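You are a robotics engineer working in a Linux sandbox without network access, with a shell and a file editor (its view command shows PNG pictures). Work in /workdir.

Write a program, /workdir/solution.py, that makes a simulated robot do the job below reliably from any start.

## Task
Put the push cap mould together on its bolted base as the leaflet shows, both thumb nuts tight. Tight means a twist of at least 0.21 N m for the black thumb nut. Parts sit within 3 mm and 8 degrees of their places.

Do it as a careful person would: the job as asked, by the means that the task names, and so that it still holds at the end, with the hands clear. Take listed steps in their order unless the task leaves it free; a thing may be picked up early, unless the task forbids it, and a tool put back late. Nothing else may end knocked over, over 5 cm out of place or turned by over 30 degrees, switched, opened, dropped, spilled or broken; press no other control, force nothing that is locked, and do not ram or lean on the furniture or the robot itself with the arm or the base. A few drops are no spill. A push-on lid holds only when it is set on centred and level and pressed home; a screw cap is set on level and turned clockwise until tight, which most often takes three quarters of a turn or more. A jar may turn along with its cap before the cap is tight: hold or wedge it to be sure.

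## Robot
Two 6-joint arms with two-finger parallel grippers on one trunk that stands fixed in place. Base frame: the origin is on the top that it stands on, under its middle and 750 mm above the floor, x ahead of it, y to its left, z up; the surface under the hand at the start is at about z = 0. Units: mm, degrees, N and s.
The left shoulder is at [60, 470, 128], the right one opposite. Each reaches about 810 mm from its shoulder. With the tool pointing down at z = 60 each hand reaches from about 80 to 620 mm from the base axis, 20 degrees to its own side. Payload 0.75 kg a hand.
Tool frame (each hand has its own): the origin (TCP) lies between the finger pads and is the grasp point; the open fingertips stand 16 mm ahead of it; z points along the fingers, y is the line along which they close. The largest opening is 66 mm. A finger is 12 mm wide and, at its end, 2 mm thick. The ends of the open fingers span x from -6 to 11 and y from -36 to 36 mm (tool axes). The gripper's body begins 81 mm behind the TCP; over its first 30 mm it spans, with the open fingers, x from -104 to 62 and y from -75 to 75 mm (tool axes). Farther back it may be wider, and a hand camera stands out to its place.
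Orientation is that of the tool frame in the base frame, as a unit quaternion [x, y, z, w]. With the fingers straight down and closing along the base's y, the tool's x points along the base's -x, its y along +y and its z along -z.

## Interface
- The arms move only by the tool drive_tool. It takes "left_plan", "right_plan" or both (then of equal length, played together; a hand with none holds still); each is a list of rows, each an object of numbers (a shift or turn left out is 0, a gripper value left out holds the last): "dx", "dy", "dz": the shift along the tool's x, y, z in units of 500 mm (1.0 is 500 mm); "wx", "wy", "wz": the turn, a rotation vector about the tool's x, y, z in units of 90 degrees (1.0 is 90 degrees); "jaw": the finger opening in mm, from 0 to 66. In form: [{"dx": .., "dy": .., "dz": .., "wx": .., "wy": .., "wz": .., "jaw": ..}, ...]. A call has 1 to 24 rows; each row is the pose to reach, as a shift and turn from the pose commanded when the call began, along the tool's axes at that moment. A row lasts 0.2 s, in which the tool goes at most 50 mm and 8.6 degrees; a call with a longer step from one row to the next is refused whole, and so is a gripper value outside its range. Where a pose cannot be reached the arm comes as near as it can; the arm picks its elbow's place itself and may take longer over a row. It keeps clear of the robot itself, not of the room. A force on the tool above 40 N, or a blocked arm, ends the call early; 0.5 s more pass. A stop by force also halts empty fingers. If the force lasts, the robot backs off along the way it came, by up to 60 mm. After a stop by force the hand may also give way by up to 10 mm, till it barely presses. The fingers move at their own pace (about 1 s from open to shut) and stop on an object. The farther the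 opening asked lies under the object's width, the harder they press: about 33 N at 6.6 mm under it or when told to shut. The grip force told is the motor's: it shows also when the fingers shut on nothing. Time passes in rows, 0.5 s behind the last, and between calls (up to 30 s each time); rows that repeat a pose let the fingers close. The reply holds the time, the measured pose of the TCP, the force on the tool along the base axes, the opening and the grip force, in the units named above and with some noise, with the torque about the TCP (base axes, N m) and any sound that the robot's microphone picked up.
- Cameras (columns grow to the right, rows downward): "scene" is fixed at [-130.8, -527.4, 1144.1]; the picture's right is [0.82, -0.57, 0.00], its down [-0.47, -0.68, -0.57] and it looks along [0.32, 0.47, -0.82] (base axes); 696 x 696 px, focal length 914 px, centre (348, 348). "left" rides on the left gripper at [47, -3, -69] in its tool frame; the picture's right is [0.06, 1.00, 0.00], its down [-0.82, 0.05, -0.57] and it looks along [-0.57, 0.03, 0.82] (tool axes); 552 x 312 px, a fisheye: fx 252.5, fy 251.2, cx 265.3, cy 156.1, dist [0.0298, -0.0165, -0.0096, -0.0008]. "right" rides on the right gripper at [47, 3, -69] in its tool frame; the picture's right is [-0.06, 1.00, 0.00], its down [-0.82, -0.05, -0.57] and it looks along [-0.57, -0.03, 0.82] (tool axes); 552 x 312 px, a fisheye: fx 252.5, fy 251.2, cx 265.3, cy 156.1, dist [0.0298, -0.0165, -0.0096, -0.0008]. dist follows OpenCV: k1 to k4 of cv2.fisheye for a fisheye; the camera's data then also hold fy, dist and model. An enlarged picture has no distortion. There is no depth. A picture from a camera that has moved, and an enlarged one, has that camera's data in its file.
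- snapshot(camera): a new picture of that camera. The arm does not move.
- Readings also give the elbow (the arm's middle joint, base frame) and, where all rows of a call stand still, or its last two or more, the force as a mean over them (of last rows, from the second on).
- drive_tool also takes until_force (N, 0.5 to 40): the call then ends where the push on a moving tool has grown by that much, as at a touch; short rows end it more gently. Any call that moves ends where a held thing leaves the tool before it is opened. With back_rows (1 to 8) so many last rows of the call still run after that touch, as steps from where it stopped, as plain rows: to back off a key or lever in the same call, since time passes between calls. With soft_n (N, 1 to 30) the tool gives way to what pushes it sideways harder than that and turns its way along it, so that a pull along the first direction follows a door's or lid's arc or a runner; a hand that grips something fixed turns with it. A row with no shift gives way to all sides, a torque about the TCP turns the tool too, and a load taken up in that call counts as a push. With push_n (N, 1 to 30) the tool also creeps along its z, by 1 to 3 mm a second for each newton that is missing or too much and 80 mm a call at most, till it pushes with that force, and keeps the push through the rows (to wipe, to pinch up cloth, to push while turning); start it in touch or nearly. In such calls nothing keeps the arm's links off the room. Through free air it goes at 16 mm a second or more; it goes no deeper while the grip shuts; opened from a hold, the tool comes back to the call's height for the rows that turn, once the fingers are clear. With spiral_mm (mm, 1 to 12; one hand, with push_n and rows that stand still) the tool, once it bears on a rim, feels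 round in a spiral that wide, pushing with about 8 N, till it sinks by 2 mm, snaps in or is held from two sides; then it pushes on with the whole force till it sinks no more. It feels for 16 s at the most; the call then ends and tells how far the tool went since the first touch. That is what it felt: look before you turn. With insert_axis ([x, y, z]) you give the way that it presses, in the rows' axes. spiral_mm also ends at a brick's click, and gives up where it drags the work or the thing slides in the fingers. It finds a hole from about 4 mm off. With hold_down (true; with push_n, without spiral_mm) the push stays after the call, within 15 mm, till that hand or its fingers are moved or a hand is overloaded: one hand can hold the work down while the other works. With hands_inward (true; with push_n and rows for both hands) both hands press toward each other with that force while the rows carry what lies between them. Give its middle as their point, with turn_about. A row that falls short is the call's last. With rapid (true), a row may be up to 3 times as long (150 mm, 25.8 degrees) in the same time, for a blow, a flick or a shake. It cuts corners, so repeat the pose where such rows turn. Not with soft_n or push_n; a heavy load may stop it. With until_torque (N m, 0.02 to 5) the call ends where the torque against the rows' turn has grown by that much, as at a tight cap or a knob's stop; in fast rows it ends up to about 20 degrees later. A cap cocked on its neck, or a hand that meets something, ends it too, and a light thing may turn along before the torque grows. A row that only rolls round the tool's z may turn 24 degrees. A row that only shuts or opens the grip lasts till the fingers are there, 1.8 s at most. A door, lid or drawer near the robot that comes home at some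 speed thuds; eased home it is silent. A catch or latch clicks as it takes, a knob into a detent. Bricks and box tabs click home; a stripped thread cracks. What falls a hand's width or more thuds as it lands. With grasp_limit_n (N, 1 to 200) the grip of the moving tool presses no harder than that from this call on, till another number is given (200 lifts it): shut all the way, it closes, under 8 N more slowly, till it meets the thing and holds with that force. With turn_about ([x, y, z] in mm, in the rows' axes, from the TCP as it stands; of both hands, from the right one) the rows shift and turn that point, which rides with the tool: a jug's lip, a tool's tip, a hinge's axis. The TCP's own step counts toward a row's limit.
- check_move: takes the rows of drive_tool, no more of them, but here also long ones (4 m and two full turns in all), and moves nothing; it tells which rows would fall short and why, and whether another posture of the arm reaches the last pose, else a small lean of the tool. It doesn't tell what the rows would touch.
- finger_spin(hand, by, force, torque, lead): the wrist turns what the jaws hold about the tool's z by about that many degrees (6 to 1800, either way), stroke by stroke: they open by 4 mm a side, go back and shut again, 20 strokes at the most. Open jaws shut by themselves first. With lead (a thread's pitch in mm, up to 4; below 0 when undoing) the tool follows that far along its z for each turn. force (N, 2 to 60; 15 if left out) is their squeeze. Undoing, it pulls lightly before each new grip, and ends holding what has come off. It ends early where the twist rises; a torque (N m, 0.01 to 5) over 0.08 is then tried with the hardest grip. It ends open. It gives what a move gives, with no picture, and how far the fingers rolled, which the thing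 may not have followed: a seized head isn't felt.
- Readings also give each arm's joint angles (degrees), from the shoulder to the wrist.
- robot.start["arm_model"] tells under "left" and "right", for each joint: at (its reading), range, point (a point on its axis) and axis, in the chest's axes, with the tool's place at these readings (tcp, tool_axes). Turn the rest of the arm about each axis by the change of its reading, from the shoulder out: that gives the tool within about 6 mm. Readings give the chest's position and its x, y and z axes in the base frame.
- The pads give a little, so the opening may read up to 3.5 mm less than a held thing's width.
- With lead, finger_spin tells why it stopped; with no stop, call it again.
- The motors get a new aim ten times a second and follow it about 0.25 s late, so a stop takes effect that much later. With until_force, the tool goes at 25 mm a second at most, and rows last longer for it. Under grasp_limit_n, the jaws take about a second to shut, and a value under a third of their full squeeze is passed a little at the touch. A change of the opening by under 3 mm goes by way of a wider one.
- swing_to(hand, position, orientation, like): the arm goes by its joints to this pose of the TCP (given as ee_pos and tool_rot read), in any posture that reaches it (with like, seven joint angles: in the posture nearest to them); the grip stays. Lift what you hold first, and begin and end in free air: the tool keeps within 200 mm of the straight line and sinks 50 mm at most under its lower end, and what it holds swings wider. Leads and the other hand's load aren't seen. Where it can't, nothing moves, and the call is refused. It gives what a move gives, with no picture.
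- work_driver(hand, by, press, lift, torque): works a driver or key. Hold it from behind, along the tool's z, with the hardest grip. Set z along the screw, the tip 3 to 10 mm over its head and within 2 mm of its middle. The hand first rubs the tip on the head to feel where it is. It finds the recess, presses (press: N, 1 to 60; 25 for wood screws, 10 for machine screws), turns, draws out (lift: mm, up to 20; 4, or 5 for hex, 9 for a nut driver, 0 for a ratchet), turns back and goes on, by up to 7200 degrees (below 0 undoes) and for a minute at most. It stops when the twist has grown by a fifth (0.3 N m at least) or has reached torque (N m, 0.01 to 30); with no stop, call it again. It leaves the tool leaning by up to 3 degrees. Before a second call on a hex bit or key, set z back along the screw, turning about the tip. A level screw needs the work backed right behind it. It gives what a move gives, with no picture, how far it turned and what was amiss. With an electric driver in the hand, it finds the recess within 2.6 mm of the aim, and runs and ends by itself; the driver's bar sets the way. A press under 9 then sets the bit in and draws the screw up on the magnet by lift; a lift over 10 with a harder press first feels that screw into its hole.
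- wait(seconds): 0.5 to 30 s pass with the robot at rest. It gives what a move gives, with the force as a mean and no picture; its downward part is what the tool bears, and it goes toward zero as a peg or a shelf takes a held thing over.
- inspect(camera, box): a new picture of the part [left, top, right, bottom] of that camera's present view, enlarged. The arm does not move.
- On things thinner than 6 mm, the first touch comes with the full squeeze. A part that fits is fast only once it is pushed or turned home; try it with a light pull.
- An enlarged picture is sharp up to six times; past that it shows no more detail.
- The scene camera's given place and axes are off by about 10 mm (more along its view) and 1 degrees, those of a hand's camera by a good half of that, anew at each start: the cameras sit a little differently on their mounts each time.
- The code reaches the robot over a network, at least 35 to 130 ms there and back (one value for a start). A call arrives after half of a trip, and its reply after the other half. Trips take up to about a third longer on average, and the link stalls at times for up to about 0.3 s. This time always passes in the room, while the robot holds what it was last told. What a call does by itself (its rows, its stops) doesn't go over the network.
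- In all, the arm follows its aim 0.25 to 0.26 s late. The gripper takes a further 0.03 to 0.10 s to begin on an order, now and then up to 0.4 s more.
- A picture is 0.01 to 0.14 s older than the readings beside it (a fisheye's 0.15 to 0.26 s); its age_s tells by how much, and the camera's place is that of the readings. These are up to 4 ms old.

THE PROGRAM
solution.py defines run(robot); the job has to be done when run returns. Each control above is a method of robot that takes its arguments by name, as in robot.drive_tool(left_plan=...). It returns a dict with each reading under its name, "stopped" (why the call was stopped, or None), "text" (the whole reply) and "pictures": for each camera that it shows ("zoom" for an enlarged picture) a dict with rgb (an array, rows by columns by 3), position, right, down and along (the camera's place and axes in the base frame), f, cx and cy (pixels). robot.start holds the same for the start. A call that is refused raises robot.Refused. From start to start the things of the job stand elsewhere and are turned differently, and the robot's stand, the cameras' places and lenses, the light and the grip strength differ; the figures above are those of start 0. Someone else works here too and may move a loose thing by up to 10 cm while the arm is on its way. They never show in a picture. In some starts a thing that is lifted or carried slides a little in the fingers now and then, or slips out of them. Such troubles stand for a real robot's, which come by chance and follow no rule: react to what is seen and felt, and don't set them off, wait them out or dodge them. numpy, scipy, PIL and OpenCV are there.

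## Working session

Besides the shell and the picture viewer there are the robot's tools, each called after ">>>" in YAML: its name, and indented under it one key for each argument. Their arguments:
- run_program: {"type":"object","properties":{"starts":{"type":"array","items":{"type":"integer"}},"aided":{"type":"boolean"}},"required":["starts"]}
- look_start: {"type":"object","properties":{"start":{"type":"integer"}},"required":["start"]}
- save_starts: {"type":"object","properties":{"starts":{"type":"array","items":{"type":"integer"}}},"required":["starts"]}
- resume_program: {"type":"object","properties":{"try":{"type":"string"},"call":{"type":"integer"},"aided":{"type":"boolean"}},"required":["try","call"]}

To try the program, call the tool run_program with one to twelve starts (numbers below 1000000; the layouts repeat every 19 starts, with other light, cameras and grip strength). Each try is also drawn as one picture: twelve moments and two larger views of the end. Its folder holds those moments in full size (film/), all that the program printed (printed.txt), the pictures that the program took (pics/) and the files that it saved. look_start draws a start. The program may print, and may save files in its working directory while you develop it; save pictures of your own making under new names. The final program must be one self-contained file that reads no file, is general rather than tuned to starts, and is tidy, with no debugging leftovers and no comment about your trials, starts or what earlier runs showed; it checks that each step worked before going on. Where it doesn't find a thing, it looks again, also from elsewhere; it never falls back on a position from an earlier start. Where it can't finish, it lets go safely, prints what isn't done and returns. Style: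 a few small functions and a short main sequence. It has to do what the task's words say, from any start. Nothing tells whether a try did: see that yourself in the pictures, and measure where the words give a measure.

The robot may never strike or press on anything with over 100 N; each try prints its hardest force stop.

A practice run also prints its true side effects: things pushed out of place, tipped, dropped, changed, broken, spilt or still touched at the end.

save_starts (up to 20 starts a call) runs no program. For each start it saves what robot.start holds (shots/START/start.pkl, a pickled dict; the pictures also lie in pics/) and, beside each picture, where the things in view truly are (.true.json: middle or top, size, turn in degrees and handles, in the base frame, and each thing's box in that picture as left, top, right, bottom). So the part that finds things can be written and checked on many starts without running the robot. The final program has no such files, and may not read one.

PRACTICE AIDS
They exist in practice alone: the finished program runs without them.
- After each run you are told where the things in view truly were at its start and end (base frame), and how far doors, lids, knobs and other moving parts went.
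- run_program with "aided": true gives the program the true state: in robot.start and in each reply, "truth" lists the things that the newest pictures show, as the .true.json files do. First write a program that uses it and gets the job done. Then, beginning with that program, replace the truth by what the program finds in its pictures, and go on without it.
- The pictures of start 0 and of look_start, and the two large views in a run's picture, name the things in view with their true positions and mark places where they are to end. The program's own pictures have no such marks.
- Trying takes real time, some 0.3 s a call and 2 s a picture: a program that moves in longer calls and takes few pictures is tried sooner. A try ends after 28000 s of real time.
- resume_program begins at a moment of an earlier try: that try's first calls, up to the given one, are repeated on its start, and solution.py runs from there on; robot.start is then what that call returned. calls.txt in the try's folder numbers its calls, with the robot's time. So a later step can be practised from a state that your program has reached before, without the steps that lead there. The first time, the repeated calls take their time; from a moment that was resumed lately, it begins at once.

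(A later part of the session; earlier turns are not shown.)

```bash
cd /workdir && cat src/h_fit.py; cat devwrap.py
```

```text
# ---------------------------------------------------------------- putting parts in place

AHEAD = (20, -50, 25), (20, 50, 25), (-45, 0, 0), (45, 0, 100)  # the fingertips and what lies below them
TIGHT = .21  # N m


class Fitter(Planner):
    def inspect_thing(self, arm, thing):
        """Measures a thing's pose from close by; after a mishap it may lie otherwise than was thought."""
        kind, others, fits = thing.kind, self.bench.standing(thing), []
        view = self.look(arm, corners_of(kind.shape, thing.T), .15)
        postures = view.postures(kind, view.project(apply(thing.T, (0, 0, kind.height / 2))))
        for T in (thing.T, *(postures if kind.round and self.mishaps else ())):
            T = view.shifted(kind.shape, T, 16, others)
            T = view.fit(kind.shape, T, (3, 3, 1, .3, .3, 3), others, (16, 8, 4))[0]
            fits.append(Thing(kind, T, view.proof(kind.shape, T, others) - .07 * bool(fits)))
        best = max(fits, key=lambda fit: fit.score)
        if best.score < .3 + .1 * abs(best.T[2, 2]):
            self.bench.things.remove(thing)
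            self.bench.mistakes.append(thing)
            raise Setback(f"the {kind.name} is not where it was")
        turn, thing.T = tilt_of(inv(thing.T) @ best.T), best.T
        if turn > 12:
            raise Setback(f"the {kind.name} lies another way")

    def measure_hold(self, arm):
        """Measures how the held part lies between the fingers, where it may have slid and turned."""
        picture = arm.look(apply(arm.tool, AHEAD))
        held, view = arm.held, picture.moved(arm.mount)
        others = [(self.bench.mould, inv(arm.tool) @ raised(self.bench.base, -1.5)), (fingers(arm.opening - 1), pose())]
        pinch = apply(inv(held.T), PINCH) * (1 - held.kind.round, 0, 1)
        shape, guess = Shape().joined(held.kind.shape, *-pinch), held.T @ pose(pinch)
        axis, kept = (guess[:3, 2], (1, 0, 1)) if held.kind.round else (guess[:3, 1], (0, 1, 0))
        guess = nudged(guess, np.r_[0, -guess[1, 3], 0, swing(axis, axis * kept)])
        count = len(view.agreement(shape, guess, others))

        def merit(T):
            agreement = view.agreement(shape, T, others)
            return agreement.sum() / max(len(agreement), .8 * count) - norm(gap(T, guess)) / 400 + .04 * (T is firm)
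        T = firm = view.fit(shape, guess, (1.5, .7, 1, .5, 1.5, .5), others, (20, 10, 5, 4))[0]
        if merit(firm) < .76 or norm(gap(firm, guess)) > 3:
            for slides, turns in ((range(-9, 10, 3), range(-30, 31, 6)), ((-2, -1, 0, 1, 2), (-3, -1.5, 0, 1.5, 3))):
                starts = [nudged(T, np.r_[.8 * slide, 0, .6 * slide, 0, turn, 0]) for slide in slides for turn in turns]
                fits = [view.fit(shape, start, (2, .7, 3, .5, 3, .5), others, (16, 8, 4))[0] for start in starts]
                T = max(T, *fits, key=merit)
        if merit(T) < .35:
            raise Setback(f"the {held.kind.name} does not lie in the fingers as it should")
        held.T = T @ pose(-pinch)
        return picture.without(fingers(arm.opening), arm.tool)

    def locate_mould(self, arm, view, part, T):
        """Corrects the arm by where the mould shows in this view, past a part at T."""
        mould, base = self.bench.mould, self.bench.base
        view = view.without(part.shape, T, 5)
        guesses = [base @ pose((x, y, 0)) for x in (-2.5, 0, 2.5) for y in (-2.5, 0, 2.5)]
        fits = [view.fit(mould, T, (2, 2, 2, .5, .5, .5), reaches=(14, 7, 4, 3)) for T in guesses]
        seen, share, _ = max(fits, key=lambda fit: fit[1] - norm(gap(fit[0], base)[:3]) / 200)
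        if share < .35:
            raise Setback("the mould does not look as it should")
        seen, _, information = view.fit(mould, seen, (2, 2, 2, .5, .5, .5), reaches=(3,))
        arm.correct(seen, base, information)

    def confirm(self, arm, kind, seat):
        """Looks whether a part sits in its seat."""
        view = self.look(arm, corners_of(kind.shape, seat), .2)
        others = [(self.bench.mould, raised(self.bench.base, -1.5))]
        fits = [view.fit(kind.shape, T, (1.5, 1.5, 1.5, .5, .5, .5), others, (12, 6, 3))[0]
                for T in (seat, view.slide(kind.shape, seat, 3, others))]
        return any(all(abs(gap(raised(T, 2), seat)[:3]) < (3.5, 3.5, 5)) and view.proof(kind.shape, T, others) > .5
                   for T in fits)

    def visit(self, kind, seat, grips):
        """Brings an empty hand over a seat and corrects it by sight; returns the arm and its pose for a grip."""
        crowding = self.bench.skyline()
        stance = cheapest(self.stance(arm, kind, seat, grip, 45, crowding) for arm in self.arms for grip in grips)
        arm, tool = stance.arm, seat @ stance.grip
        self.travel(arm, raised(tool, 45), min(66., kind.width + 30.))
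        self.locate_mould(arm, self.look(arm, apply(arm.tool, AHEAD)), kind, seat)
        return arm, tool

    def seated(self, kind, seat):
        """Looks from two sides whether a part that has left the hand is in its seat."""
        return any(self.confirm(self.visit(kind, seat, [grasp(kind, lean)])[0], kind, seat) for lean in (0, -14))

    def pick(self, thing, stance):
        arm, kind = stance.arm, thing.kind
        above = corners_of(kind.shape, thing.T)[:, 2].max() - apply(thing.T @ stance.grip, PINCH)[2] + 13
        self.travel(arm, arm.drawn_in(thing.T @ stance.grip @ pose((0, 0, -above - (35 if kind.round else 55)))),
                    min(66., kind.width + 30.))
        self.inspect_thing(arm, thing)
        tool = thing.T @ stance.grip
        arm.settle(raised(tool, above), min(66., kind.width + 14.))
        arm.move(raised(tool, 2), 8)
        arm.creep(tool, within=1.3)
        arm.jaws(0)
        if not arm.grips(kind):
            raise Setback(f"the fingers missed the {kind.name}")
        arm.held = Thing(kind, inv(arm.tool) @ thing.T)
        self.bench.things.remove(thing)
        arm.move(raised(tool, 30), 12)

    def release(self, arm, kind, rise):
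        arm.held = None
        arm.press(1)
        arm.jaws(min(66, kind.width + 14))
        arm.move(raised(arm.tool, rise), 15)

    def set_down(self, arm, then):
        """Stands the held part on the table, to be taken anew with that stance."""
        held, spot = arm.held, self.free_spot(arm, then)
        self.travel(arm, arm.drawn_in(raised(spot @ eased(held), 70)))
        with contextlib.suppress(Setback):
            self.measure_hold(arm)
        if self.trouble(arm, held.kind, spot @ eased(held), 30, self.bench.skyline()) > HOPELESS:
            spot = self.free_spot(arm, then)
            self.travel(arm, raised(spot @ eased(held), 70))
        arm.settle(raised(spot @ eased(held), 7))
        for depth in (8, 5):
            arm.press(depth)
        self.release(arm, held.kind, 30)
        self.bench.things.append(Thing(held.kind, spot, handled=True))

    def vantage(self, arm, tool):
        """A place beside the mould from which the camera sees it past a held plate."""
        crowding, body = self.bench.skyline(), self.body(arm)
        places = [self.aloft(arm, tool @ pose((35, side, 0))) for side in (-125, 125)]
        return min(places, key=lambda T: arm.strain(raised(T, -5)) + crowding(apply(T, body)))

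    def hover(self, arm, seat):
        """Brings the held part over its seat, by sight, and returns the tool pose that seats it."""
        kind = arm.held.kind
        tool, first = seat @ inv(arm.held.T), kind.entries[0]
        self.travel(arm, raised(tool, first + 18) if kind.round else self.vantage(arm, tool))
        view = self.measure_hold(arm)
        goal = seat @ inv(arm.held.T)
        if self.trouble(arm, kind, goal, first + 10, self.bench.skyline()) > HOPELESS:
            raise Setback(f"the {kind.name} has slid too far in the fingers")
        view = view if kind.round else self.look(arm, corners_of(BASE.shape, self.bench.base))
        self.locate_mould(arm, view, kind, arm.tool @ arm.held.T)
        if not kind.round:
            arm.move(self.aloft(arm, upright(*gap(arm.tool, goal)[:3]) @ goal))
            arm.move(self.aloft(arm, goal))
        arm.settle(raised(goal, first + 8))
        return goal

    def lower(self, arm, goal, entry):
        """Lowers the held part to an entry at this height above the goal and works it in; False if it is held up."""
        def height():
            return -arm.miss(goal)[2]
        for level in np.linspace(height(), entry + 4, max(0, int((height() - entry + 31) / 20)))[1:]:
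            arm.move(raised(goal, level), 7, free=False)
            if height() > level + 8:
                break
        if entry and 1 < height() - entry < 12:
            arm.creep(raised(goal, entry + 2), yaw_within=2 if arm.held.kind.round else .45)
        passed = entry - 3 if entry else 2.8
        for radius in (0, 0, 1.5, 2.5):
            arm.press(np.clip(height() - entry, 0, 4) + 5, .75 * arm.miss(goal)[:2] * (entry > 0))
            if radius and height() > passed:
                arm.rock(radius)
            if height() < passed:
                return True
        return False

    def insert(self, arm, seat):
        """Seats the held part; where it is held up, lifts it and aims again."""
        kind, grip = arm.held.kind, inv(arm.held.T)
        seat = seat @ self.stance(arm, kind, seat, grip, kind.entries[0] + 18, self.bench.skyline()).grip @ arm.held.T
        for _ in range(4):
            goal = self.hover(arm, seat)
            all(self.lower(arm, goal, entry) for entry in (*kind.entries, 0))
            self.measure_hold(arm)
            if arm.miss(seat @ inv(arm.held.T))[2] > -3:
                return
            arm.move(raised(goal, kind.entries[0] + 18), 7)
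        raise Setback(f"the {kind.name} does not go in")

    def deliver(self, kind, seat):
        """Takes a part to its seat, or one stage toward it; True once it is seen to sit there."""
        last = self.mishaps[-1] if self.mishaps else self.bench.base
        if kind in self.bench.missing():
            if self.mishaps and norm(gap(last, seat)[:2]) < 40 and self.seated(kind, seat):
                return True
            for count in (4, 4, 2 * len(VIEWPOINTS), 2 * len(VIEWPOINTS)):
                self.search(last, count, kind)
        if kind in self.bench.missing():
            raise Defeat(f"a {kind.name} was not found")
        outward = gap(seat, self.bench.base)[:2]
        thing = max(self.bench.stock(kind), key=lambda t: (t.handled, t.T[:2, 3] @ outward))
        take, then = self.plan(thing, seat) if tilt_of(thing.T) < 45 else self.plan_righting(thing)
        self.pick(thing, take)
        if then:
            self.set_down(take.arm, then)
            return False
        self.insert(take.arm, seat)
        self.release(take.arm, kind, 45)
        if not self.confirm(take.arm, kind, seat):
            raise Setback(f"the {kind.name} does not sit in its place")
        return True

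    def grip_nut(self, arm, middle, roll):
        """Takes the nut on its post afresh: centred, deep, and with the wrist at this roll."""
        tool = middle @ upright(0, 0, 0, roll - arm.joints(middle)[5])
        if arm.miss(tool)[2] > -15:
            arm.jaws(48)
            arm.move(raised(arm.tool, 24), 15)
        arm.settle(raised(tool, 22), 42.)
        arm.move(raised(tool, 2), 8)
        arm.creep(tool, within=1.3)
        arm.jaws(0)
        if not arm.grips(NUT):
            raise Setback("the fingers missed the thumb nut")

    def run_down(self, arm, middle):
        """Spins the nut down, stroke by stroke, till it resists; returns the wrist's own friction."""
        drags = [.16]
        self.grip_nut(arm, raised(middle, 3), 0)
        for _ in range(14):
            arm.roll(-140 - arm.read[5], 38, 0)
            drag = arm.roll(280, until_torque=.12)
            if drag > .3:
                break
            drags.append(drag)
            if norm(gap(middle, arm.tool)[:3] / (3.5, 3.5, 7)) > 1:
                self.grip_nut(arm, raised(middle, 2), 0)
        return np.median(drags)

    def tighten(self, arm, friction):
        """Turns on by degrees, till the nut is well tight or the fingers roll off it; returns the twist reached."""
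        start, twists = arm.tool, [0, 0]
        while len(twists) < 20 and min(twists[-2:]) < 1.7 * TIGHT and norm(gap(arm.tool, start)[:2]) < 2.5:
            twists.append(np.nan_to_num(arm.roll(3), posinf=0) - friction)
        return max(map(min, itertools.pairwise(twists)))

    def screw(self, seat):
        """Turns a nut that rests on its thread till it is tight, with a margin as wide as the grip allows."""
        (arm, middle), twists = self.visit(NUT, seat, [grasp(NUT, 0, 0)]), [0]
        for roll in range(-20, 30, 7):
            if max(twists) < TIGHT / 2:
                friction = self.run_down(arm, middle)
            self.grip_nut(arm, middle, roll)
            twists.append(self.tighten(arm, friction))
            if max(twists) > TIGHT * max(1.1, 1.8 - .15 * len(twists)):
                self.release(arm, NUT, 45)
                return self.confirm(arm, NUT, seat)
        raise Setback("the thumb nut does not get tight")

    def recover(self):
        """Frees the hand after a setback; what it still holds goes back on the table."""
        arm = self.busy
        self.mishaps.append(arm.tool)
        if not (arm.held and arm.grips(arm.held.kind)):
            arm.held = None
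            arm.jaws(min(66, arm.opening + 16))
        arm.move(self.aloft(arm, arm.tool), 10)
        arm.offsets = arm.usual_offsets
        if arm.held:
            self.set_down(arm, Stance(0, arm, grasp(arm.held.kind, -12)))

    def persist(self, step, *args):
        """Repeats a step till it has worked."""
        setback = None
        for _ in range(16):
            try:
                if setback and self.busy:
                    self.recover()
                setback = None
                for arm in self.arms:
                    arm.offsets = arm.usual_offsets
                if step(*args):
                    return
            except (Setback, self.robot.Refused) as error:
                setback = error
        raise Defeat(setback or "a step did not work however often it was tried")

    def fit_part(self, kind, x):
        seat, self.mishaps = self.bench.base @ upright(x, 0, kind.level), []
        self.persist(self.deliver, kind, raised(seat, kind.thread))
        if kind.thread:
            self.persist(self.screw, seat)
        self.bench.mould = self.bench.mould.joined(kind.shape, x, 0, kind.level)
        self.bench.wanted[kind] -= 1

    def withdraw(self):
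        """Puts down what is still held and takes the hands clear."""
        if self.busy and self.busy.tool[2, 3] < 160 or any(arm.held for arm in self.arms):
            self.recover()
        if self.busy:
            self.park(self.busy)
        return True


def run(robot):
    fitter, to_do = Fitter(robot), [(kind, x) for kind in STEPS for x in kind.seats]
    try:
        fitter.persist(fitter.survey)
        while to_do:
            fitter.fit_part(*to_do[0])
            del to_do[0]
        print("The mould is put together and both thumb nuts are tight.")
    except Defeat as reason:
        print(f"Stopped: {reason}. Not fitted: {', '.join(kind.name for kind, _ in to_do)}.")
    try:
        fitter.persist(fitter.withdraw)
    except Defeat as reason:
        print(f"A hand is not clear: {reason}.")

# ================= dev only
import pickle, time as _time, traceback, os
np.set_printoptions(precision=2, suppress=True, linewidth=220)
_LOG=None; _T0=_time.time()
def log(*a):
    global _LOG
    if _LOG is None: _LOG=open('log.txt','w')
    print(*a,file=_LOG,flush=True)
class Proxy:
    def __init__(s,robot):
        s._r=robot; s.start=robot.start; s.Refused=robot.Refused; s.n=0; s.calls=[]; s.truth=_things(robot.start.get('truth')); s.truth0=s.truth; s.last=robot.start; Proxy.it=s
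    def __getattr__(s,name):
        if name.startswith('_'): raise AttributeError(name)
        def call(**kw):
            s.n+=1
            r=getattr(s._r,name)(**kw)
            e={k:v for k,v in r.items() if k!='pictures'}
            if name=='inspect':
                s.truth=_things(r.get('truth')); p=r['pictures']['zoom']
                e['pic']=dict(p,rgb=cv2.imencode('.jpg',p['rgb'],[cv2.IMWRITE_JPEG_QUALITY,97,cv2.IMWRITE_JPEG_SAMPLING_FACTOR,cv2.IMWRITE_JPEG_SAMPLING_FACTOR_444])[1])
            elif name!='check_move':
                s.last=r
                extra=[l for l in r['text'].split('\n') if not l.startswith(('left_','right_','chest','time_s','left joints allow','right joints allow'))]
                extra=[l for l in extra if 'joints allow' not in l and l.strip()]
                if extra: log('  #%d %s TEXT'%(s.n,name),' '.join(extra)[:500])
            s.calls.append((name,kw,e)); return r
        return call
    def __reduce__(s): return (int,(0,))
def _things(T): return T['things'] if isinstance(T,dict) else (T or [])
def wrap(cls,name,after=None,before=None):
    f=getattr(cls,name,None)
    if f is None: return
    def g(*a,**k):
        if before: before(*a,**k)
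        r=f(*a,**k)
        if after: after(r,*a,**k)
        return r
    setattr(cls,name,g)
def _follow(r,arm,route,pace=45,**k):
    L=Proxy.it.last; log('  #%d t%.0f %s p%d'%(Proxy.it.n,L['time_s'],arm.side[0],pace),(arm.tool@arm.held.T if arm.held else arm.tool)[:3,3].round(1),'err',gap(arm.tool,arm.place(route[-1])).round(1),'F',L[arm.side+'_contact_force'],'o',arm.opening)
wrap(Arm,'follow',_follow)
wrap(Arm,'jaws',lambda r,arm,o,**k:log('  #%d jaws'%Proxy.it.n,o,'->',arm.opening,Proxy.it.last[arm.side+'_grip_force'],arm.tool[:3,3].round(1)))
_V=[0]
def _look(v,arm,*a,**k):
    _V[0]=v; v.n=Proxy.it.n; near=[t for t in Proxy.it.truth if norm(np.array(t['centre'])-arm.tool[:3,3])<(45 if arm.held else 100)]
    log('  #%d look f%.0f'%(v.n,v.f),*['| %s %s y%s t%s'%(t['name'][:12],t['centre'],t['yaw'],t['tilt']) for t in near if not arm.held or t['name']==arm.held.kind.name][:3])
wrap(Arm,'look',_look)
_FITS=[]; _QUIET=[0]
def _fit(r,v,shape,guess,spread,others=(),*a,**k):
    if _QUIET[0]: return
    log('    fit %.2f'%r[1],r[0][:3,3].round(1),'d',gap(r[0],guess)); _FITS.append((v.n,v.edges(shape,r[0],others)[1:],r[1]))
wrap(View,'fit',_fit)
def quiet(cls,name):
    f=getattr(cls,name,None)
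    def g(*a,**k):
        _QUIET[0]+=1
        try: return f(*a,**k)
        finally: _QUIET[0]-=1
    if f: setattr(cls,name,g)
wrap(Arm,'correct',lambda r,a,seen,true,*x:log('    mould',gap(seen,true),'doff',a.offsets-a.usual_offsets))
for _n in('inspect_thing','measure_hold','locate_mould','find_camera','find_base','sight_base'): quiet(Fitter,_n)
quiet(Bench,'take_stock')
wrap(Bench,'take_stock',lambda r,b,v,*x:log('STOCK',len(v),[k.name for k in b.missing()],*['%s %s t%.0f %.2f;'%(t.kind.name[-9:],t.T[:2,3].round(),tilt_of(t.T),t.score) for t in b.things[-(20 if len(v)>1 else 1):]]))
wrap(Fitter,'sight_base',lambda r,*a:log('sightings',len(r)))
wrap(Fitter,'calibrate',lambda r,f,*a:log('CAL',*[(a.offsets,a.mount[:3,3]) for a in f.arms],f.bench.base[:2,3],yaw_of(f.bench.base)))
wrap(Arm,'creep',lambda r,a,goal,*x,**k:log('  crept',-a.miss(goal)[:3],gap(a.tool,goal)[3:]))
wrap(Arm,'rock',lambda r,a,x:log('  #%d rock'%Proxy.it.n,x,apply(a.tool,a.held.T[:3,3]).round(1)))
_H=[0]
wrap(Fitter,'measure_hold',lambda v,f,a:(log('    hold %.2f'%v.moved(a.mount).proof(a.held.kind.shape,a.held.T),gap(a.held.T@inv(_H[0])@pose((3,0,10)),pose((3,0,10)))),_FITS.append((v.n,v.moved(a.mount).edges(a.held.kind.shape,a.held.T)[1:],0))),lambda f,a:_H.__setitem__(0,a.held.T))
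wrap(Fitter,'lower',lambda r,f,a,goal,h:log('  lower',round(h,1),r,apply(a.tool,a.held.T[:3,3])-apply(goal,a.held.T[:3,3])-(0,0,h),gap(a.tool,goal)[3:]))
wrap(Arm,'roll',lambda r,a,by,*x,**k:log('  #%d roll %.1f -> %.2f'%(Proxy.it.n,by,r),a.tool[:3,3].round(1),a.opening,Proxy.it.last[a.side+'_grip_force']))
wrap(Fitter,'confirm',lambda r,*a:log('  CONFIRM',r))
_CASES=[]; _IDX=[0]
def case(tag,f,a,kind,**k): _CASES.append(dict(tag=tag,n=Proxy.it.n,tool=a.tool,mount=a.mount,opening=a.opening,base=f.bench.base,idx=_IDX[0],kind=kind and kind.name,**k))
wrap(Fitter,'measure_hold',lambda v,f,a:case('hold',f,a,a.held.kind,before=_H[0],T=a.held.T))
wrap(Fitter,'confirm',lambda r,f,a,kind,seat:case('confirm',f,a,kind,T=seat))
_insp=Fitter.inspect_thing
def _inspect(f,a,t):
    T=t.T
    try: _insp(f,a,t)
    finally:
        case('close',f,a,t.kind,T=t.T); v=_V[0].without(fingers(a.opening),a.tool); log('    close %.2f'%v.proof(t.kind.shape,t.T),t.T[:3,3].round(1),'t%.0f'%tilt_of(t.T),'d',gap(t.T,T).round(1)); _FITS.append((v.n,v.edges(t.kind.shape,t.T)[1:],0))
Fitter.inspect_thing=_inspect
wrap(Bench,'chart',lambda r,b,v:_CASES.append(dict(tag='survey',n=v.n,tool=v.T@inv(v.arm.mount),mount=v.arm.mount,opening=66,base=b.base,idx=_IDX[0])))
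def _st(s): return '%s c%.1f lean%.0f'%(s.arm.side,s.cost,np.degrees(np.arctan2(s.grip[2,0],-s.grip[2,2])))
wrap(Fitter,'plan',lambda r,f,t,seat,*a:log('PLAN',t.kind.name,t.T[:3,3].round(),_st(r[0]),r[1] and _st(r[1])))
wrap(Fitter,'plan_righting',lambda r,f,t:log('PLAN',t.kind.name,t.T[:3,3].round(),'tilt %.0f'%tilt_of(t.T),_st(r[0])))
def _check(f,kind,x,*a):
    _IDX[0]=ORDER.index((kind,x))
    log('PART',kind.name,x,'call',Proxy.it.n,'real %.0f cpu %.0f'%(_time.time()-_T0,_time.process_time()),*[a.slack for a in f.arms]); os.makedirs('ck',exist_ok=True)
    b=f.bench; pickle.dump(dict(arms=[dict({k:v for k,v in vars(a).items() if k not in('robot','friction','lens','held')},lens=dict(a.lens,rgb=np.zeros((312,552,0)))) for a in f.arms],busy=f.busy and f.busy.side,base=b.base,things=[(t.kind.name,t.T,t.score) for t in b.things],maps=np.packbits([b.bare,b.covered,b.bright]),next=(kind.name,x)),open('ck/%d.pkl'%Proxy.it.n,'wb'))
wrap(Fitter,'fit_part',before=_check)
KINDS={k.name:k for k in (*STEPS,RACK)}
ORDER=[(k,x) for k in STEPS for x in k.seats]
def restore(robot,path):
    d=pickle.load(open(path,'rb')); f=Fitter.__new__(Fitter); f.robot=robot; f.mishaps=[]; f.rounds=itertools.cycle(((0,270),(14,220),(-12,245))); f.bench=b=Bench(); f.arms=[]
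    for e in d['arms']:
        a=Arm.__new__(Arm); a.__dict__.update(e); a.robot=robot; a.held=None; f.arms.append(a)
    f.busy={a.side:a for a in f.arms}.get(d['busy']); b.base=d['base']; b.things=[Thing(KINDS[n],T,s) for n,T,s in d['things']]
    b.bare,b.covered,b.bright=np.unpackbits(d['maps']).reshape(3,*CELLS).astype(bool)
    i=[(k.name,x) for k,x in ORDER].index(d['next'])
    for k,x in ORDER[:i]: b.mould=b.mould.joined(k.shape,x,0,k.level); b.wanted[k]-=1
    return f,i
def truth_stock(f,views):
    T=list(Proxy.it.truth0)
    for name,kw,e in Proxy.it.calls:
        for t in _things(e.get('truth')):
            if not any(norm(np.subtract(t['centre'],u['centre']))<5 for u in T): T.append(t)
    f.bench.things=[Thing(KINDS[t['name']],upright(*t['centre'][:2],t['foot_top_z'][0],0 if KINDS[t['name']].round else t['yaw'])) for t in T if t['name'] in KINDS]
    p=min((t.T for t in f.bench.things if t.kind is PIN),key=lambda T:T[1,3]); f.bench.things.append(Thing(RACK,upright(*p[:2,3],0,90)))
    log('stock',len(f.bench.things))
_print=print
def print(*a,**k):
    if 'file' in k: return _print(*a,**k)
    log('PRINT',*a); _print(*[str(x)[:110] for x in a])
def guarded(main):
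    def run(robot):
        P=Proxy(robot)
        try: main(P)
        except Exception as e: log(traceback.format_exc()); print('ERR',repr(e)[:200])
        finally:
            pickle.dump(dict(calls=P.calls,fits=_FITS,cases=_CASES,start=dict(robot.start,pictures={k:dict(p,rgb=np.zeros((*p['rgb'].shape[:2],0))) for k,p in robot.start.get('pictures',{}).items()})),open('log.pkl','wb'))
            log('END real %.0f cpu %.0f'%(_time.time()-_T0,_time.process_time()))
    return run
def _setback(s,*a): Exception.__init__(s,*a); log('SETBACK #%d part %d'%(Proxy.it.n,_IDX[0]+1),*a)
Setback.__init__=_setback
wrap(Fitter,'tighten',lambda r,f,a,fr:log('  TWIST %.2f friction %.2f'%(r,fr)))
wrap(View,'likeness',lambda r,*a:_QUIET[0] or log('    like %.2f'%r))
```

```bash
cd /workdir && grep -n -B14 -A8 "SETBACK #211" runs/030_start49/log.txt | cut -c1-220; echo ------; grep -E "#(5[0-9]|6[0-9]|7[0-9]|8[0-9]|9[0-2]) |sightings|SETBACK" runs/030_start48/log.txt | cut -c1-170 | head -60
```

```text
255-  #204 look f646
256-    fit 0.73 [299.7 127.3  22.7] d [-1.12 -0.25  0.71  0.42 -0.04 -0.  ]
257-    fit 0.73 [299.7 127.3  22.7] d [-0.24 -0.42  0.83  0.38 -0.3  -0.  ]
258-  CONFIRM True
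259-PART blue retainer plate 0 call 204 real 408 cpu 46 [0.32 0.65 0.35 0.03 0.05 0.19] [0.21 0.57 0.39 0.01 0.05 0.21]
260-PLAN blue retainer plate [335. 313.   0.] left c0.2 lean6 None
261-  #205 t360 r p45 [ 311.2 -447.   271.7] err [ 2.1  1.2  1.7  0.1 -0.6 -0. ] F [5.4, 2.2, 3.6] o 21.7
262-  #206 t364 l p45 [337.8 298.6  89. ] err [ 2.2 -2.6  1.8  0.   0.2  0.2] F [0.6, 1.3, 4.3] o 66.2
263-  #207 look f543
264-    close 0.71 [335.5 312.1   0.1] t0 d [ 0.2 -0.6  0.1 -0.3 -0.3  0.1]
265-  #208 t366 l p15 [334.1 308.   31.9] err [-1.4 -0.1 -0.8 -0.2 -0.   0.1] F [0.3, -1.7, 4.0] o 66.2
266-  #209 t368 l p8 [336.5 307.8  26.6] err [ 1.  -0.2  6.6 -0.4 -0.6 -0. ] F [-3.8, 0.5, 20.6] o 64.6
267-  #210 t369 l p7 [336.8 307.7  26.3] err [ 1.1 -0.4  7.  -0.2 -0.9  0.2] F [-16.0, 9.5, 29.4] o 64.3
268-  #211 drive_tool TEXT stops so far: 1, the hardest at 40 N stopped in row 4 (left hand): the force on the tool passed its limit at 40 N (the readings are from after the stop); the commanded pose is now the measured 
269:SETBACK #211 part 4 stopped in row 4 (left hand): the force on the tool passed its limit at 40 N (the readings are from after the stop); the commanded pose is now the measured one
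270-  #212 drive_tool TEXT stops so far: 1, the hardest at 40 N
271-  #212 jaws 66 -> 65.7 0.0 [336.4 307.6  27.1]
272-  #213 drive_tool TEXT stops so far: 1, the hardest at 40 N
273-  #213 t375 l p10 [335.5 308.  151.3] err [-0.9  0.5 -3.3  0.1 -0.  -0.2] F [0.9, 0.0, -5.8] o 65.8
274-PLAN blue retainer plate [336. 312.   0.] left c0.7 lean6 None
275-  #214 drive_tool TEXT stops so far: 1, the hardest at 40 N
276-  #215 drive_tool TEXT stops so far: 1, the hardest at 40 N
277-  #215 t382 l p45 [335.9 324.4  87.2] err [ 1.1  0.4 -0.5  0.1  0.2 -0. ] F [0.7, -1.3, 3.3] o 65.8
------
  #50 look f453
  #51 t71 r p45 [231.8 -47.1 179.1] err [-2.6  1.7  4.1  0.1 -0.   0.9] F [-3.7, -11.4, -3.3] o 66.2
  #52 look f432
  #53 t74 r p45 [329.9 -59.2 214.3] err [ 0.8  1.3 -0.7  0.1 -0.2 -0.8] F [-10.1, -13.2, -6.6] o 66.2
  #54 look f491
  #55 t77 r p45 [159.7   7.1 215.8] err [ 0.5 -2.8  0.8 -0.1 -0.1  0.3] F [-0.9, -6.9, -6.0] o 66.2
  #56 look f507
  #57 t81 r p45 [248.5 -14.4 172.9] err [ 1.   2.9 -2.1  0.1 -0.  -0.5] F [3.9, 12.0, 2.9] o 66.2
  #58 look f444
sightings 4
  #60 t87 r p45 [ 307.2 -447.4  268.8] err [-1.8  0.8 -1.2 -0.1  0.2  0.6] F [4.6, 1.5, 2.1] o 66.2
  #62 t93 l p45 [224.5 170.  171.4] err [ 1.2  2.4 -3.6  0.2  0.2  0.2] F [-2.7, 5.3, 0.0] o 65.9
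  #63 look f410
  #64 t97 l p45 [182.    8.  219.5] err [-1.5 -1.8  4.5 -0.4 -0.  -0.6] F [-2.6, 13.3, -5.9] o 65.9
  #65 look f462
  #66 t99 l p45 [379.  117.3 210.2] err [ 1.9  3.  -4.8  0.3  0.2  1. ] F [11.2, -12.5, 4.9] o 65.9
  #67 look f480
  #68 t103 l p45 [278.7  59.  179.1] err [-1.6 -3.   4.1 -0.1 -0.  -0.9] F [7.4, -12.0, 2.8] o 65.9
  #69 look f457
SETBACK #69 part 1 the left camera does not show the base
  #70 jaws 66 -> 65.9 0.0 [278.6  59.  178.9]
  #71 t105 l p10 [278.4  59.1 179. ] err [-0.2  0.1  0.1 -0.  -0.   0. ] F [7.1, -10.8, 2.4] o 65.9
  #72 t109 l p45 [309.4 449.3 270.1] err [ 0.4  1.1  0.1  0.2 -0.4  0.8] F [7.2, -2.7, 3.8] o 65.9
  #73 t110 r p45 [ 308.7 -449.4  269.7] err [-0.3 -1.2 -0.3  0.1  0.3 -0.1] F [-6.0, 0.0, -5.6] o 66.2
  #74 t112 l p45 [308.1 448.5 269.9] err [-0.9  0.3 -0.1 -0.1  0.  -0.4] F [-4.2, -0.2, -3.2] o 65.9
  #75 look f319
  #76 t114 l p45 [199.5 471.6 217.8] err [-0.5 -0.8 -2.2  0.1 -0.2  0.1] F [4.6, -2.1, 4.7] o 65.9
  #77 look f448
  #78 t117 l p45 [330.3 402.8 218.4] err [-1.4  0.5 -1.6  0.1  0.5 -0.3] F [-6.4, 1.9, -3.3] o 65.9
  #79 look f448
  #80 t119 l p45 [451.2 314.2 221. ] err [ 1.8  1.5  1.  -0.1  0.   0.3] F [-11.0, 5.4, -4.7] o 65.9
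  #81 look f448
  #82 t122 l p45 [345.6 161.8 221.7] err [-0.8 -1.   1.7 -0.2 -0.3 -0.2] F [3.2, -2.8, 1.2] o 65.9
  #83 look f448
  #84 t124 l p45 [189.   71.4 215.5] err [-0.8  0.8 -4.5  0.8  0.4  0.2] F [-2.9, 9.2, -4.8] o 65.9
  #85 look f448
  #86 t126 l p45 [ -6.   52.1 221.5] err [-0.3 -3.1  1.5 -0.7  0.1 -0.3] F [0.4, -0.5, -3.5] o 65.9
  #87 look f448
  #88 drive_tool TEXT left hand out of reach, approached as far as the arm can: row 2 (row 2: the arm would meet the robot's body; short by 23.0 mm and 3.0 degrees)
SETBACK #88 part 1 the left arm fell short
  #89 jaws 66 -> 65.9 0.0 [-18.3  63.4 223.7]
  #90 t130 l p10 [-17.9  65.6 225. ] err [ 0.4  2.2  1.3 -0.   0.   0.1] F [0.8, -11.7, 2.6] o 65.9
  #91 t134 l p45 [314.5 447.9 270.1] err [ 5.5 -0.3  0.1 -0.2  0.5 -0.8] F [6.4, -0.8, 3.8] o 65.9
  #92 t136 r p45 [ 310.7 -446.6  271. ] err [ 1.7  1.6  1.   0.1 -0.3  0. ] F [5.4, 0.1, 3.4] o 66.2
sightings 4
sightings 4
```

```bash
cd /workdir && grep -h "CAL" runs/030_*/log.txt | cut -c1-260; grep -n -B22 -A3 "SETBACK #78 " runs/030_start49/log.txt | cut -c1-200;  grep -n -B16 -A3 "SETBACK #145 " runs/030_start49/log.txt | cut -c1-200; cat ov.py
```

```text
CAL (array([-1.48, -0.21,  0.05,  1.7 , -1.82,  1.55]), array([ 44.1 ,  -4.45, -67.84])) (array([ 0.82,  0.76, -0.76, -4.17,  1.99, -1.55]), array([ 48.33,   4.08, -68.12])) [304.12  46.99] 89.45415886392924
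CAL (array([ 1.33, -0.14, -0.61, -2.12,  1.74, -1.5 ]), array([ 47.73,   2.65, -67.68])) (array([-0.39, -0.36,  0.13,  0.86, -0.55,  1.73]), array([ 51.76,   0.24, -77.43])) [305.48  50.64] 90.5169953436544
CAL (array([-0.33, -0.12,  0.51,  2.46, -0.36,  0.82]), array([ 52.67,  -1.54, -80.97])) (array([ 0.46,  0.54, -0.81,  0.22, -1.39, -1.34]), array([ 46.73,   6.07, -65.71])) [307.07  54.18] 90.55569890390622
CAL (array([-1.12,  0.4 , -0.52,  2.83,  0.8 ,  1.6 ]), array([ 39.53,   1.57, -60.96])) (array([ 0.41,  0.48, -0.76, -1.87,  1.95, -1.48]), array([ 48.61,   1.46, -69.84])) [251.78  50.42] 89.78985330191318
CAL (array([ 0.15, -0.39,  0.21, -1.71,  0.04, -0.68]), array([ 51.71,  -3.72, -75.54])) (array([-1.7 , -0.59,  0.14,  2.47,  3.75,  1.67]), array([ 49.15,  -0.02, -75.11])) [300.63  47.95] 89.57058778413047
CAL (array([-0.68, -0.1 , -0.12,  1.55, -1.09,  2.74]), array([ 44.88,  -4.3 , -64.81])) (array([-0.8 ,  0.08, -0.5 ,  1.25,  0.37,  2.44]), array([ 43.27,   4.9 , -59.77])) [307.36  50.59] 89.97390781385772
CAL (array([ 0.72, -0.59,  0.07, -3.2 , -0.99, -0.94]), array([ 45.5 ,  -5.47, -74.42])) (array([-0.28, -0.22,  0.4 , -0.67,  0.48, -3.65]), array([ 52.91,   8.26, -72.52])) [305.89  46.89] 89.65440963329884
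CAL (array([-0.97,  0.38, -0.4 ,  4.25, -0.38,  1.22]), array([ 43.19,  -1.45, -56.07])) (array([ 0.94,  0.8 , -1.6 , -1.57, -1.35,  1.12]), array([ 49.13,   2.83, -60.2 ])) [309.37  54.24] 90.57518994467841
CAL (array([ 0.96, -0.15, -0.16, -1.52,  2.13, -2.18]), array([ 44.5 ,  -4.54, -63.11])) (array([ 1.  ,  0.62, -1.46, -2.67,  1.51,  2.07]), array([ 46.22,   2.19, -65.1 ])) [301.15 100.54] 90.76841298727027
CAL (array([ 0.03, -0.1 , -0.48,  2.39,  0.98, -0.4 ]), array([ 42.09,  -7.36, -70.37])) (array([ 0.65,  0.68, -1.23, -0.65, -1.4 , -1.86]), array([ 47.56,   2.68, -66.92])) [307.43 104.47] 90.70095793487786
CAL (array([ 1.07, -0.2 , -0.36, -2.41,  0.87,  1.93]), array([ 47.94,  -3.96, -73.35])) (array([ 0.8 ,  0.04, -0.43, -2.49, -0.36, -0.94]), array([ 48.53,   9.85, -67.75])) [305.88  49.51] 90.38059751313747
CAL (array([-0.6 , -0.24,  0.35,  1.3 , -0.7 , -2.  ]), array([ 45.46,  -5.01, -68.53])) (array([-0.39,  0.25, -0.66, -0.1 ,  1.46, -3.67]), array([ 45.61,   4.35, -60.58])) [304.12  50.18] 89.96573319550443
63-  #64 t97 l p45 [223.   27.7 216. ] err [ 1.1  0.4  1.  -0.2 -0.1 -0.2] F [-2.4, 9.5, -4.7] o 66.2
64-  #65 look f469
65-  #66 t99 l p45 [402.8 150.  216. ] err [-2.4  1.   1.  -0.1  0.1  0.2] F [-10.3, 8.4, -5.6] o 66.2
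66-  #67 look f493
67-  #68 t103 l p45 [315.5  87.2 173.5] err [ 2.  -1.  -1.5  0.3  0.1 -0.5] F [7.8, -11.7, 2.4] o 66.2
68-  #69 look f480
69-sightings 4
70-CAL (array([ 0.96, -0.15, -0.16, -1.52,  2.13, -2.18]), array([ 44.5 ,  -4.54, -63.11])) (array([ 1.  ,  0.62, -1.46, -2.67,  1.51,  2.07]), array([ 46.22,   2.19, -65.1 ])) [301.15 100.54] 90.7684
71-STOCK 22 [] pper core [209. -72.] t0 0.91; ner plate [335. 313.] t0 0.90; ore plate [393. 480.] t0 0.89; ed buffer [229. 348.] t0 0.89; ed buffer [ 92. 299.] t0 0.86; pper core [ 292. -268.] t0 0.8
72-PART black ejector plate 0 call 69 real 206 cpu 31 [0.3  0.58 0.41 0.02 0.05 0.2 ] [0.21 0.48 0.37 0.01 0.04 0.21]
73-PLAN black ejector plate [197. 508.   0.] left c1.0 lean20 left c0.6 lean6
74-  #70 t130 l p45 [227.5 497.4  84.3] err [1.3 0.1 0.2 0.1 0.2 0.5] F [0.2, -0.6, 3.7] o 66.2
75-  #71 look f540
76-    close 0.79 [198.7 506.7   1.6] t0 d [ 1.3 -1.1  1.6 -0.1  0.1  0.1]
77-  #72 t133 l p15 [204.7 504.7  35. ] err [-0.2  0.3 -0.   0.2 -0.1  0. ] F [1.1, -2.1, 3.8] o 66.2
78-  #73 t134 l p8 [205.3 504.3  21.7] err [ 0.3 -0.1 -0.1 -0.  -0.   0. ] F [1.1, -1.5, 4.2] o 66.2
79-  #74 t136 l p7 [205.8 503.8  20.8] err [ 0.7 -0.7  0.7 -0.1 -0.2  0. ] F [-1.9, -2.2, 3.0] o 66.2
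80-  crept [ 0.83 -0.69  0.99] [-0.13  0.09  0.06]
81-  #75 jaws 0 -> 55.7 33.0 [205.2 504.5  20.5]
82-  #76 t139 l p12 [197.2 506.4  27.6] err [-1.3 -0.2 -3.4 -0.1  0.3  0. ] F [1.3, 0.8, -18.0] o 55.7
83-  #77 t144 l p45 [179.6 162.4  73.3] err [-0.5  2.4  3.3 -0.1  0.  -0.3] F [-0.2, -0.4, -0.4] o 56.0
84-  #78 look f442
85:SETBACK #78 part 1 the black ejector plate does not lie in the fingers as it should
86-  #79 t148 l p15 [182.1 155.4   9.7] err [ 2.  -4.3  2.8 -0.6 -0.2 -0.1] F [3.0, -2.4, 1.5] o 55.6
87-  #80 t150 l p15 [179.6 161.6   4.9] err [-0.5  1.6 -2.1  0.1 -0.1 -0.1] F [3.6, -5.9, -0.6] o 55.5
88-  #81 t151 l p15 [179.7 161.2   7.1] err [-0.3  1.2  0.1  0.4  0.2 -0. ] F [-2.1, 8.6, -4.5] o 55.5
157-  #132 t235 r p15 [304.   73.8  40.1] err [ 1.8  0.4  4.1 -0.1 -0.6 -0.1] F [-7.0, -11.8, -1.3] o 6.8
158-  #133 t237 r p7 [300.9  72.8  31.6] err [-0.4 -0.5 -0.4 -0.3  0.1 -0.1] F [0.4, 3.0, 3.1] o 6.8
159-  #134 t238 r p7 [300.8  72.9  28.8] err [-0.8 -0.9 -1.9 -0.3  0.4 -0. ] F [-4.8, -6.9, 1.5] o 6.8
160-  #135 t240 r p7 [301.8  74.4  29.7] err [ 0.3  0.7  0.7  0.3 -0.2 -0.1] F [0.3, 1.8, -0.4] o 6.8
161-  #136 t241 r p7 [300.3  72.9  29. ] err [-1.1 -0.6 -0.4 -0.2  0.2  0.2] F [-2.0, -1.0, -2.6] o 6.8
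162-  #137 t242 r p7 [302.5  74.9  30. ] err [ 1.1  1.1  0.8  0.3 -0.2 -0.1] F [1.6, 2.8, -0.5] o 6.8
163-  #138 t244 r p7 [301.2  74.2  29.7] err [-0.5  0.1  0.1  0.2  0.1  0.1] F [0.4, 1.2, -1.1] o 6.8
164-  crept [-0.33  0.61 -0.35] [0.09 0.12 0.13]
165-  #139 t245 r p7 [302.1  74.4  28. ] err [ 0.4  0.2  4.9  0.4 -0.3 -0.1] F [-3.4, -3.8, 4.1] o 6.8
166-  #140 t246 r p7 [302.   74.1  27.9] err [ 1.   0.6  5.   0.4 -0.  -0.2] F [-5.9, -9.0, 2.7] o 6.8
167-  #141 t248 r p7 [301.8  74.2  27.9] err [ 1.2  1.   5.   0.6 -0.  -0.2] F [-3.6, -2.6, 4.0] o 6.8
168-  #142 rock 1.5 [302.1  73.6  27.8]
169-  #143 t252 r p7 [302.4  73.7  27.8] err [ 1.8  0.8  5.   0.3 -0.4 -0.3] F [-1.5, -5.0, 3.4] o 6.8
170-  #144 rock 2.5 [301.9  74.7  27.9]
171-  lower 6 False [ 0.35  1.18 -0.07] [-0.02  0.5  -0.36]
172-  #145 look f451
173:SETBACK #145 part 2 the ejector pin does not lie in the fingers as it should
174-  #146 t260 r p10 [303.6  74.5 137.4] err [ 1.4 -0.1 -0.6 -0.1 -0.3 -0.2] F [-2.7, -4.5, -5.3] o 6.8
175-  #147 t265 r p45 [ 240.1 -124.    67.9] err [ 0.9 -3.5 -2.  -0.4  0.7 -0.4] F [1.3, -0.8, 3.5] o 6.8
176-  #148 look f451
# ov.py RUN cols size call... : pictures of these calls with the fits drawn in
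import sys,os
from ana import *
d=pickle.load(open(f'runs/{sys.argv[1]}/log.pkl','rb')); ims=[]; size=int(sys.argv[3]); k=size/552
if os.path.exists('v/a.jpg'): os.remove('v/a.jpg')
for a in sys.argv[4:]:
    if '_' in a: d=pickle.load(open(f'runs/{a}/log.pkl','rb')); continue
    n=int(a); im=cv2.resize(cv2.imdecode(d['calls'][n-1][2]['pic']['rgb'],1),(size,size),interpolation=cv2.INTER_CUBIC if k>1 else cv2.INTER_AREA)
    for (m,(uv,nn),q),c in zip([f for f in d['fits'] if f[0]==n][-4:],((0,255,255),(255,0,255),(255,255,0),(255,128,0))):
        for u in uv: cv2.circle(im,tuple(int(x) for x in (u+.5)*k),0 if k<1.3 else 1,c,-1)
    cv2.putText(im,a,(5,18),0,.6,(255,255,0),1); ims.append(im)
show(tile(ims,int(sys.argv[2])))
```

```bash
cd /workdir && python3 ov.py 030_start49 4 380 78 145 207 030_start51 117 030_start48 63 65 67 69
```

```text
(no output)
```

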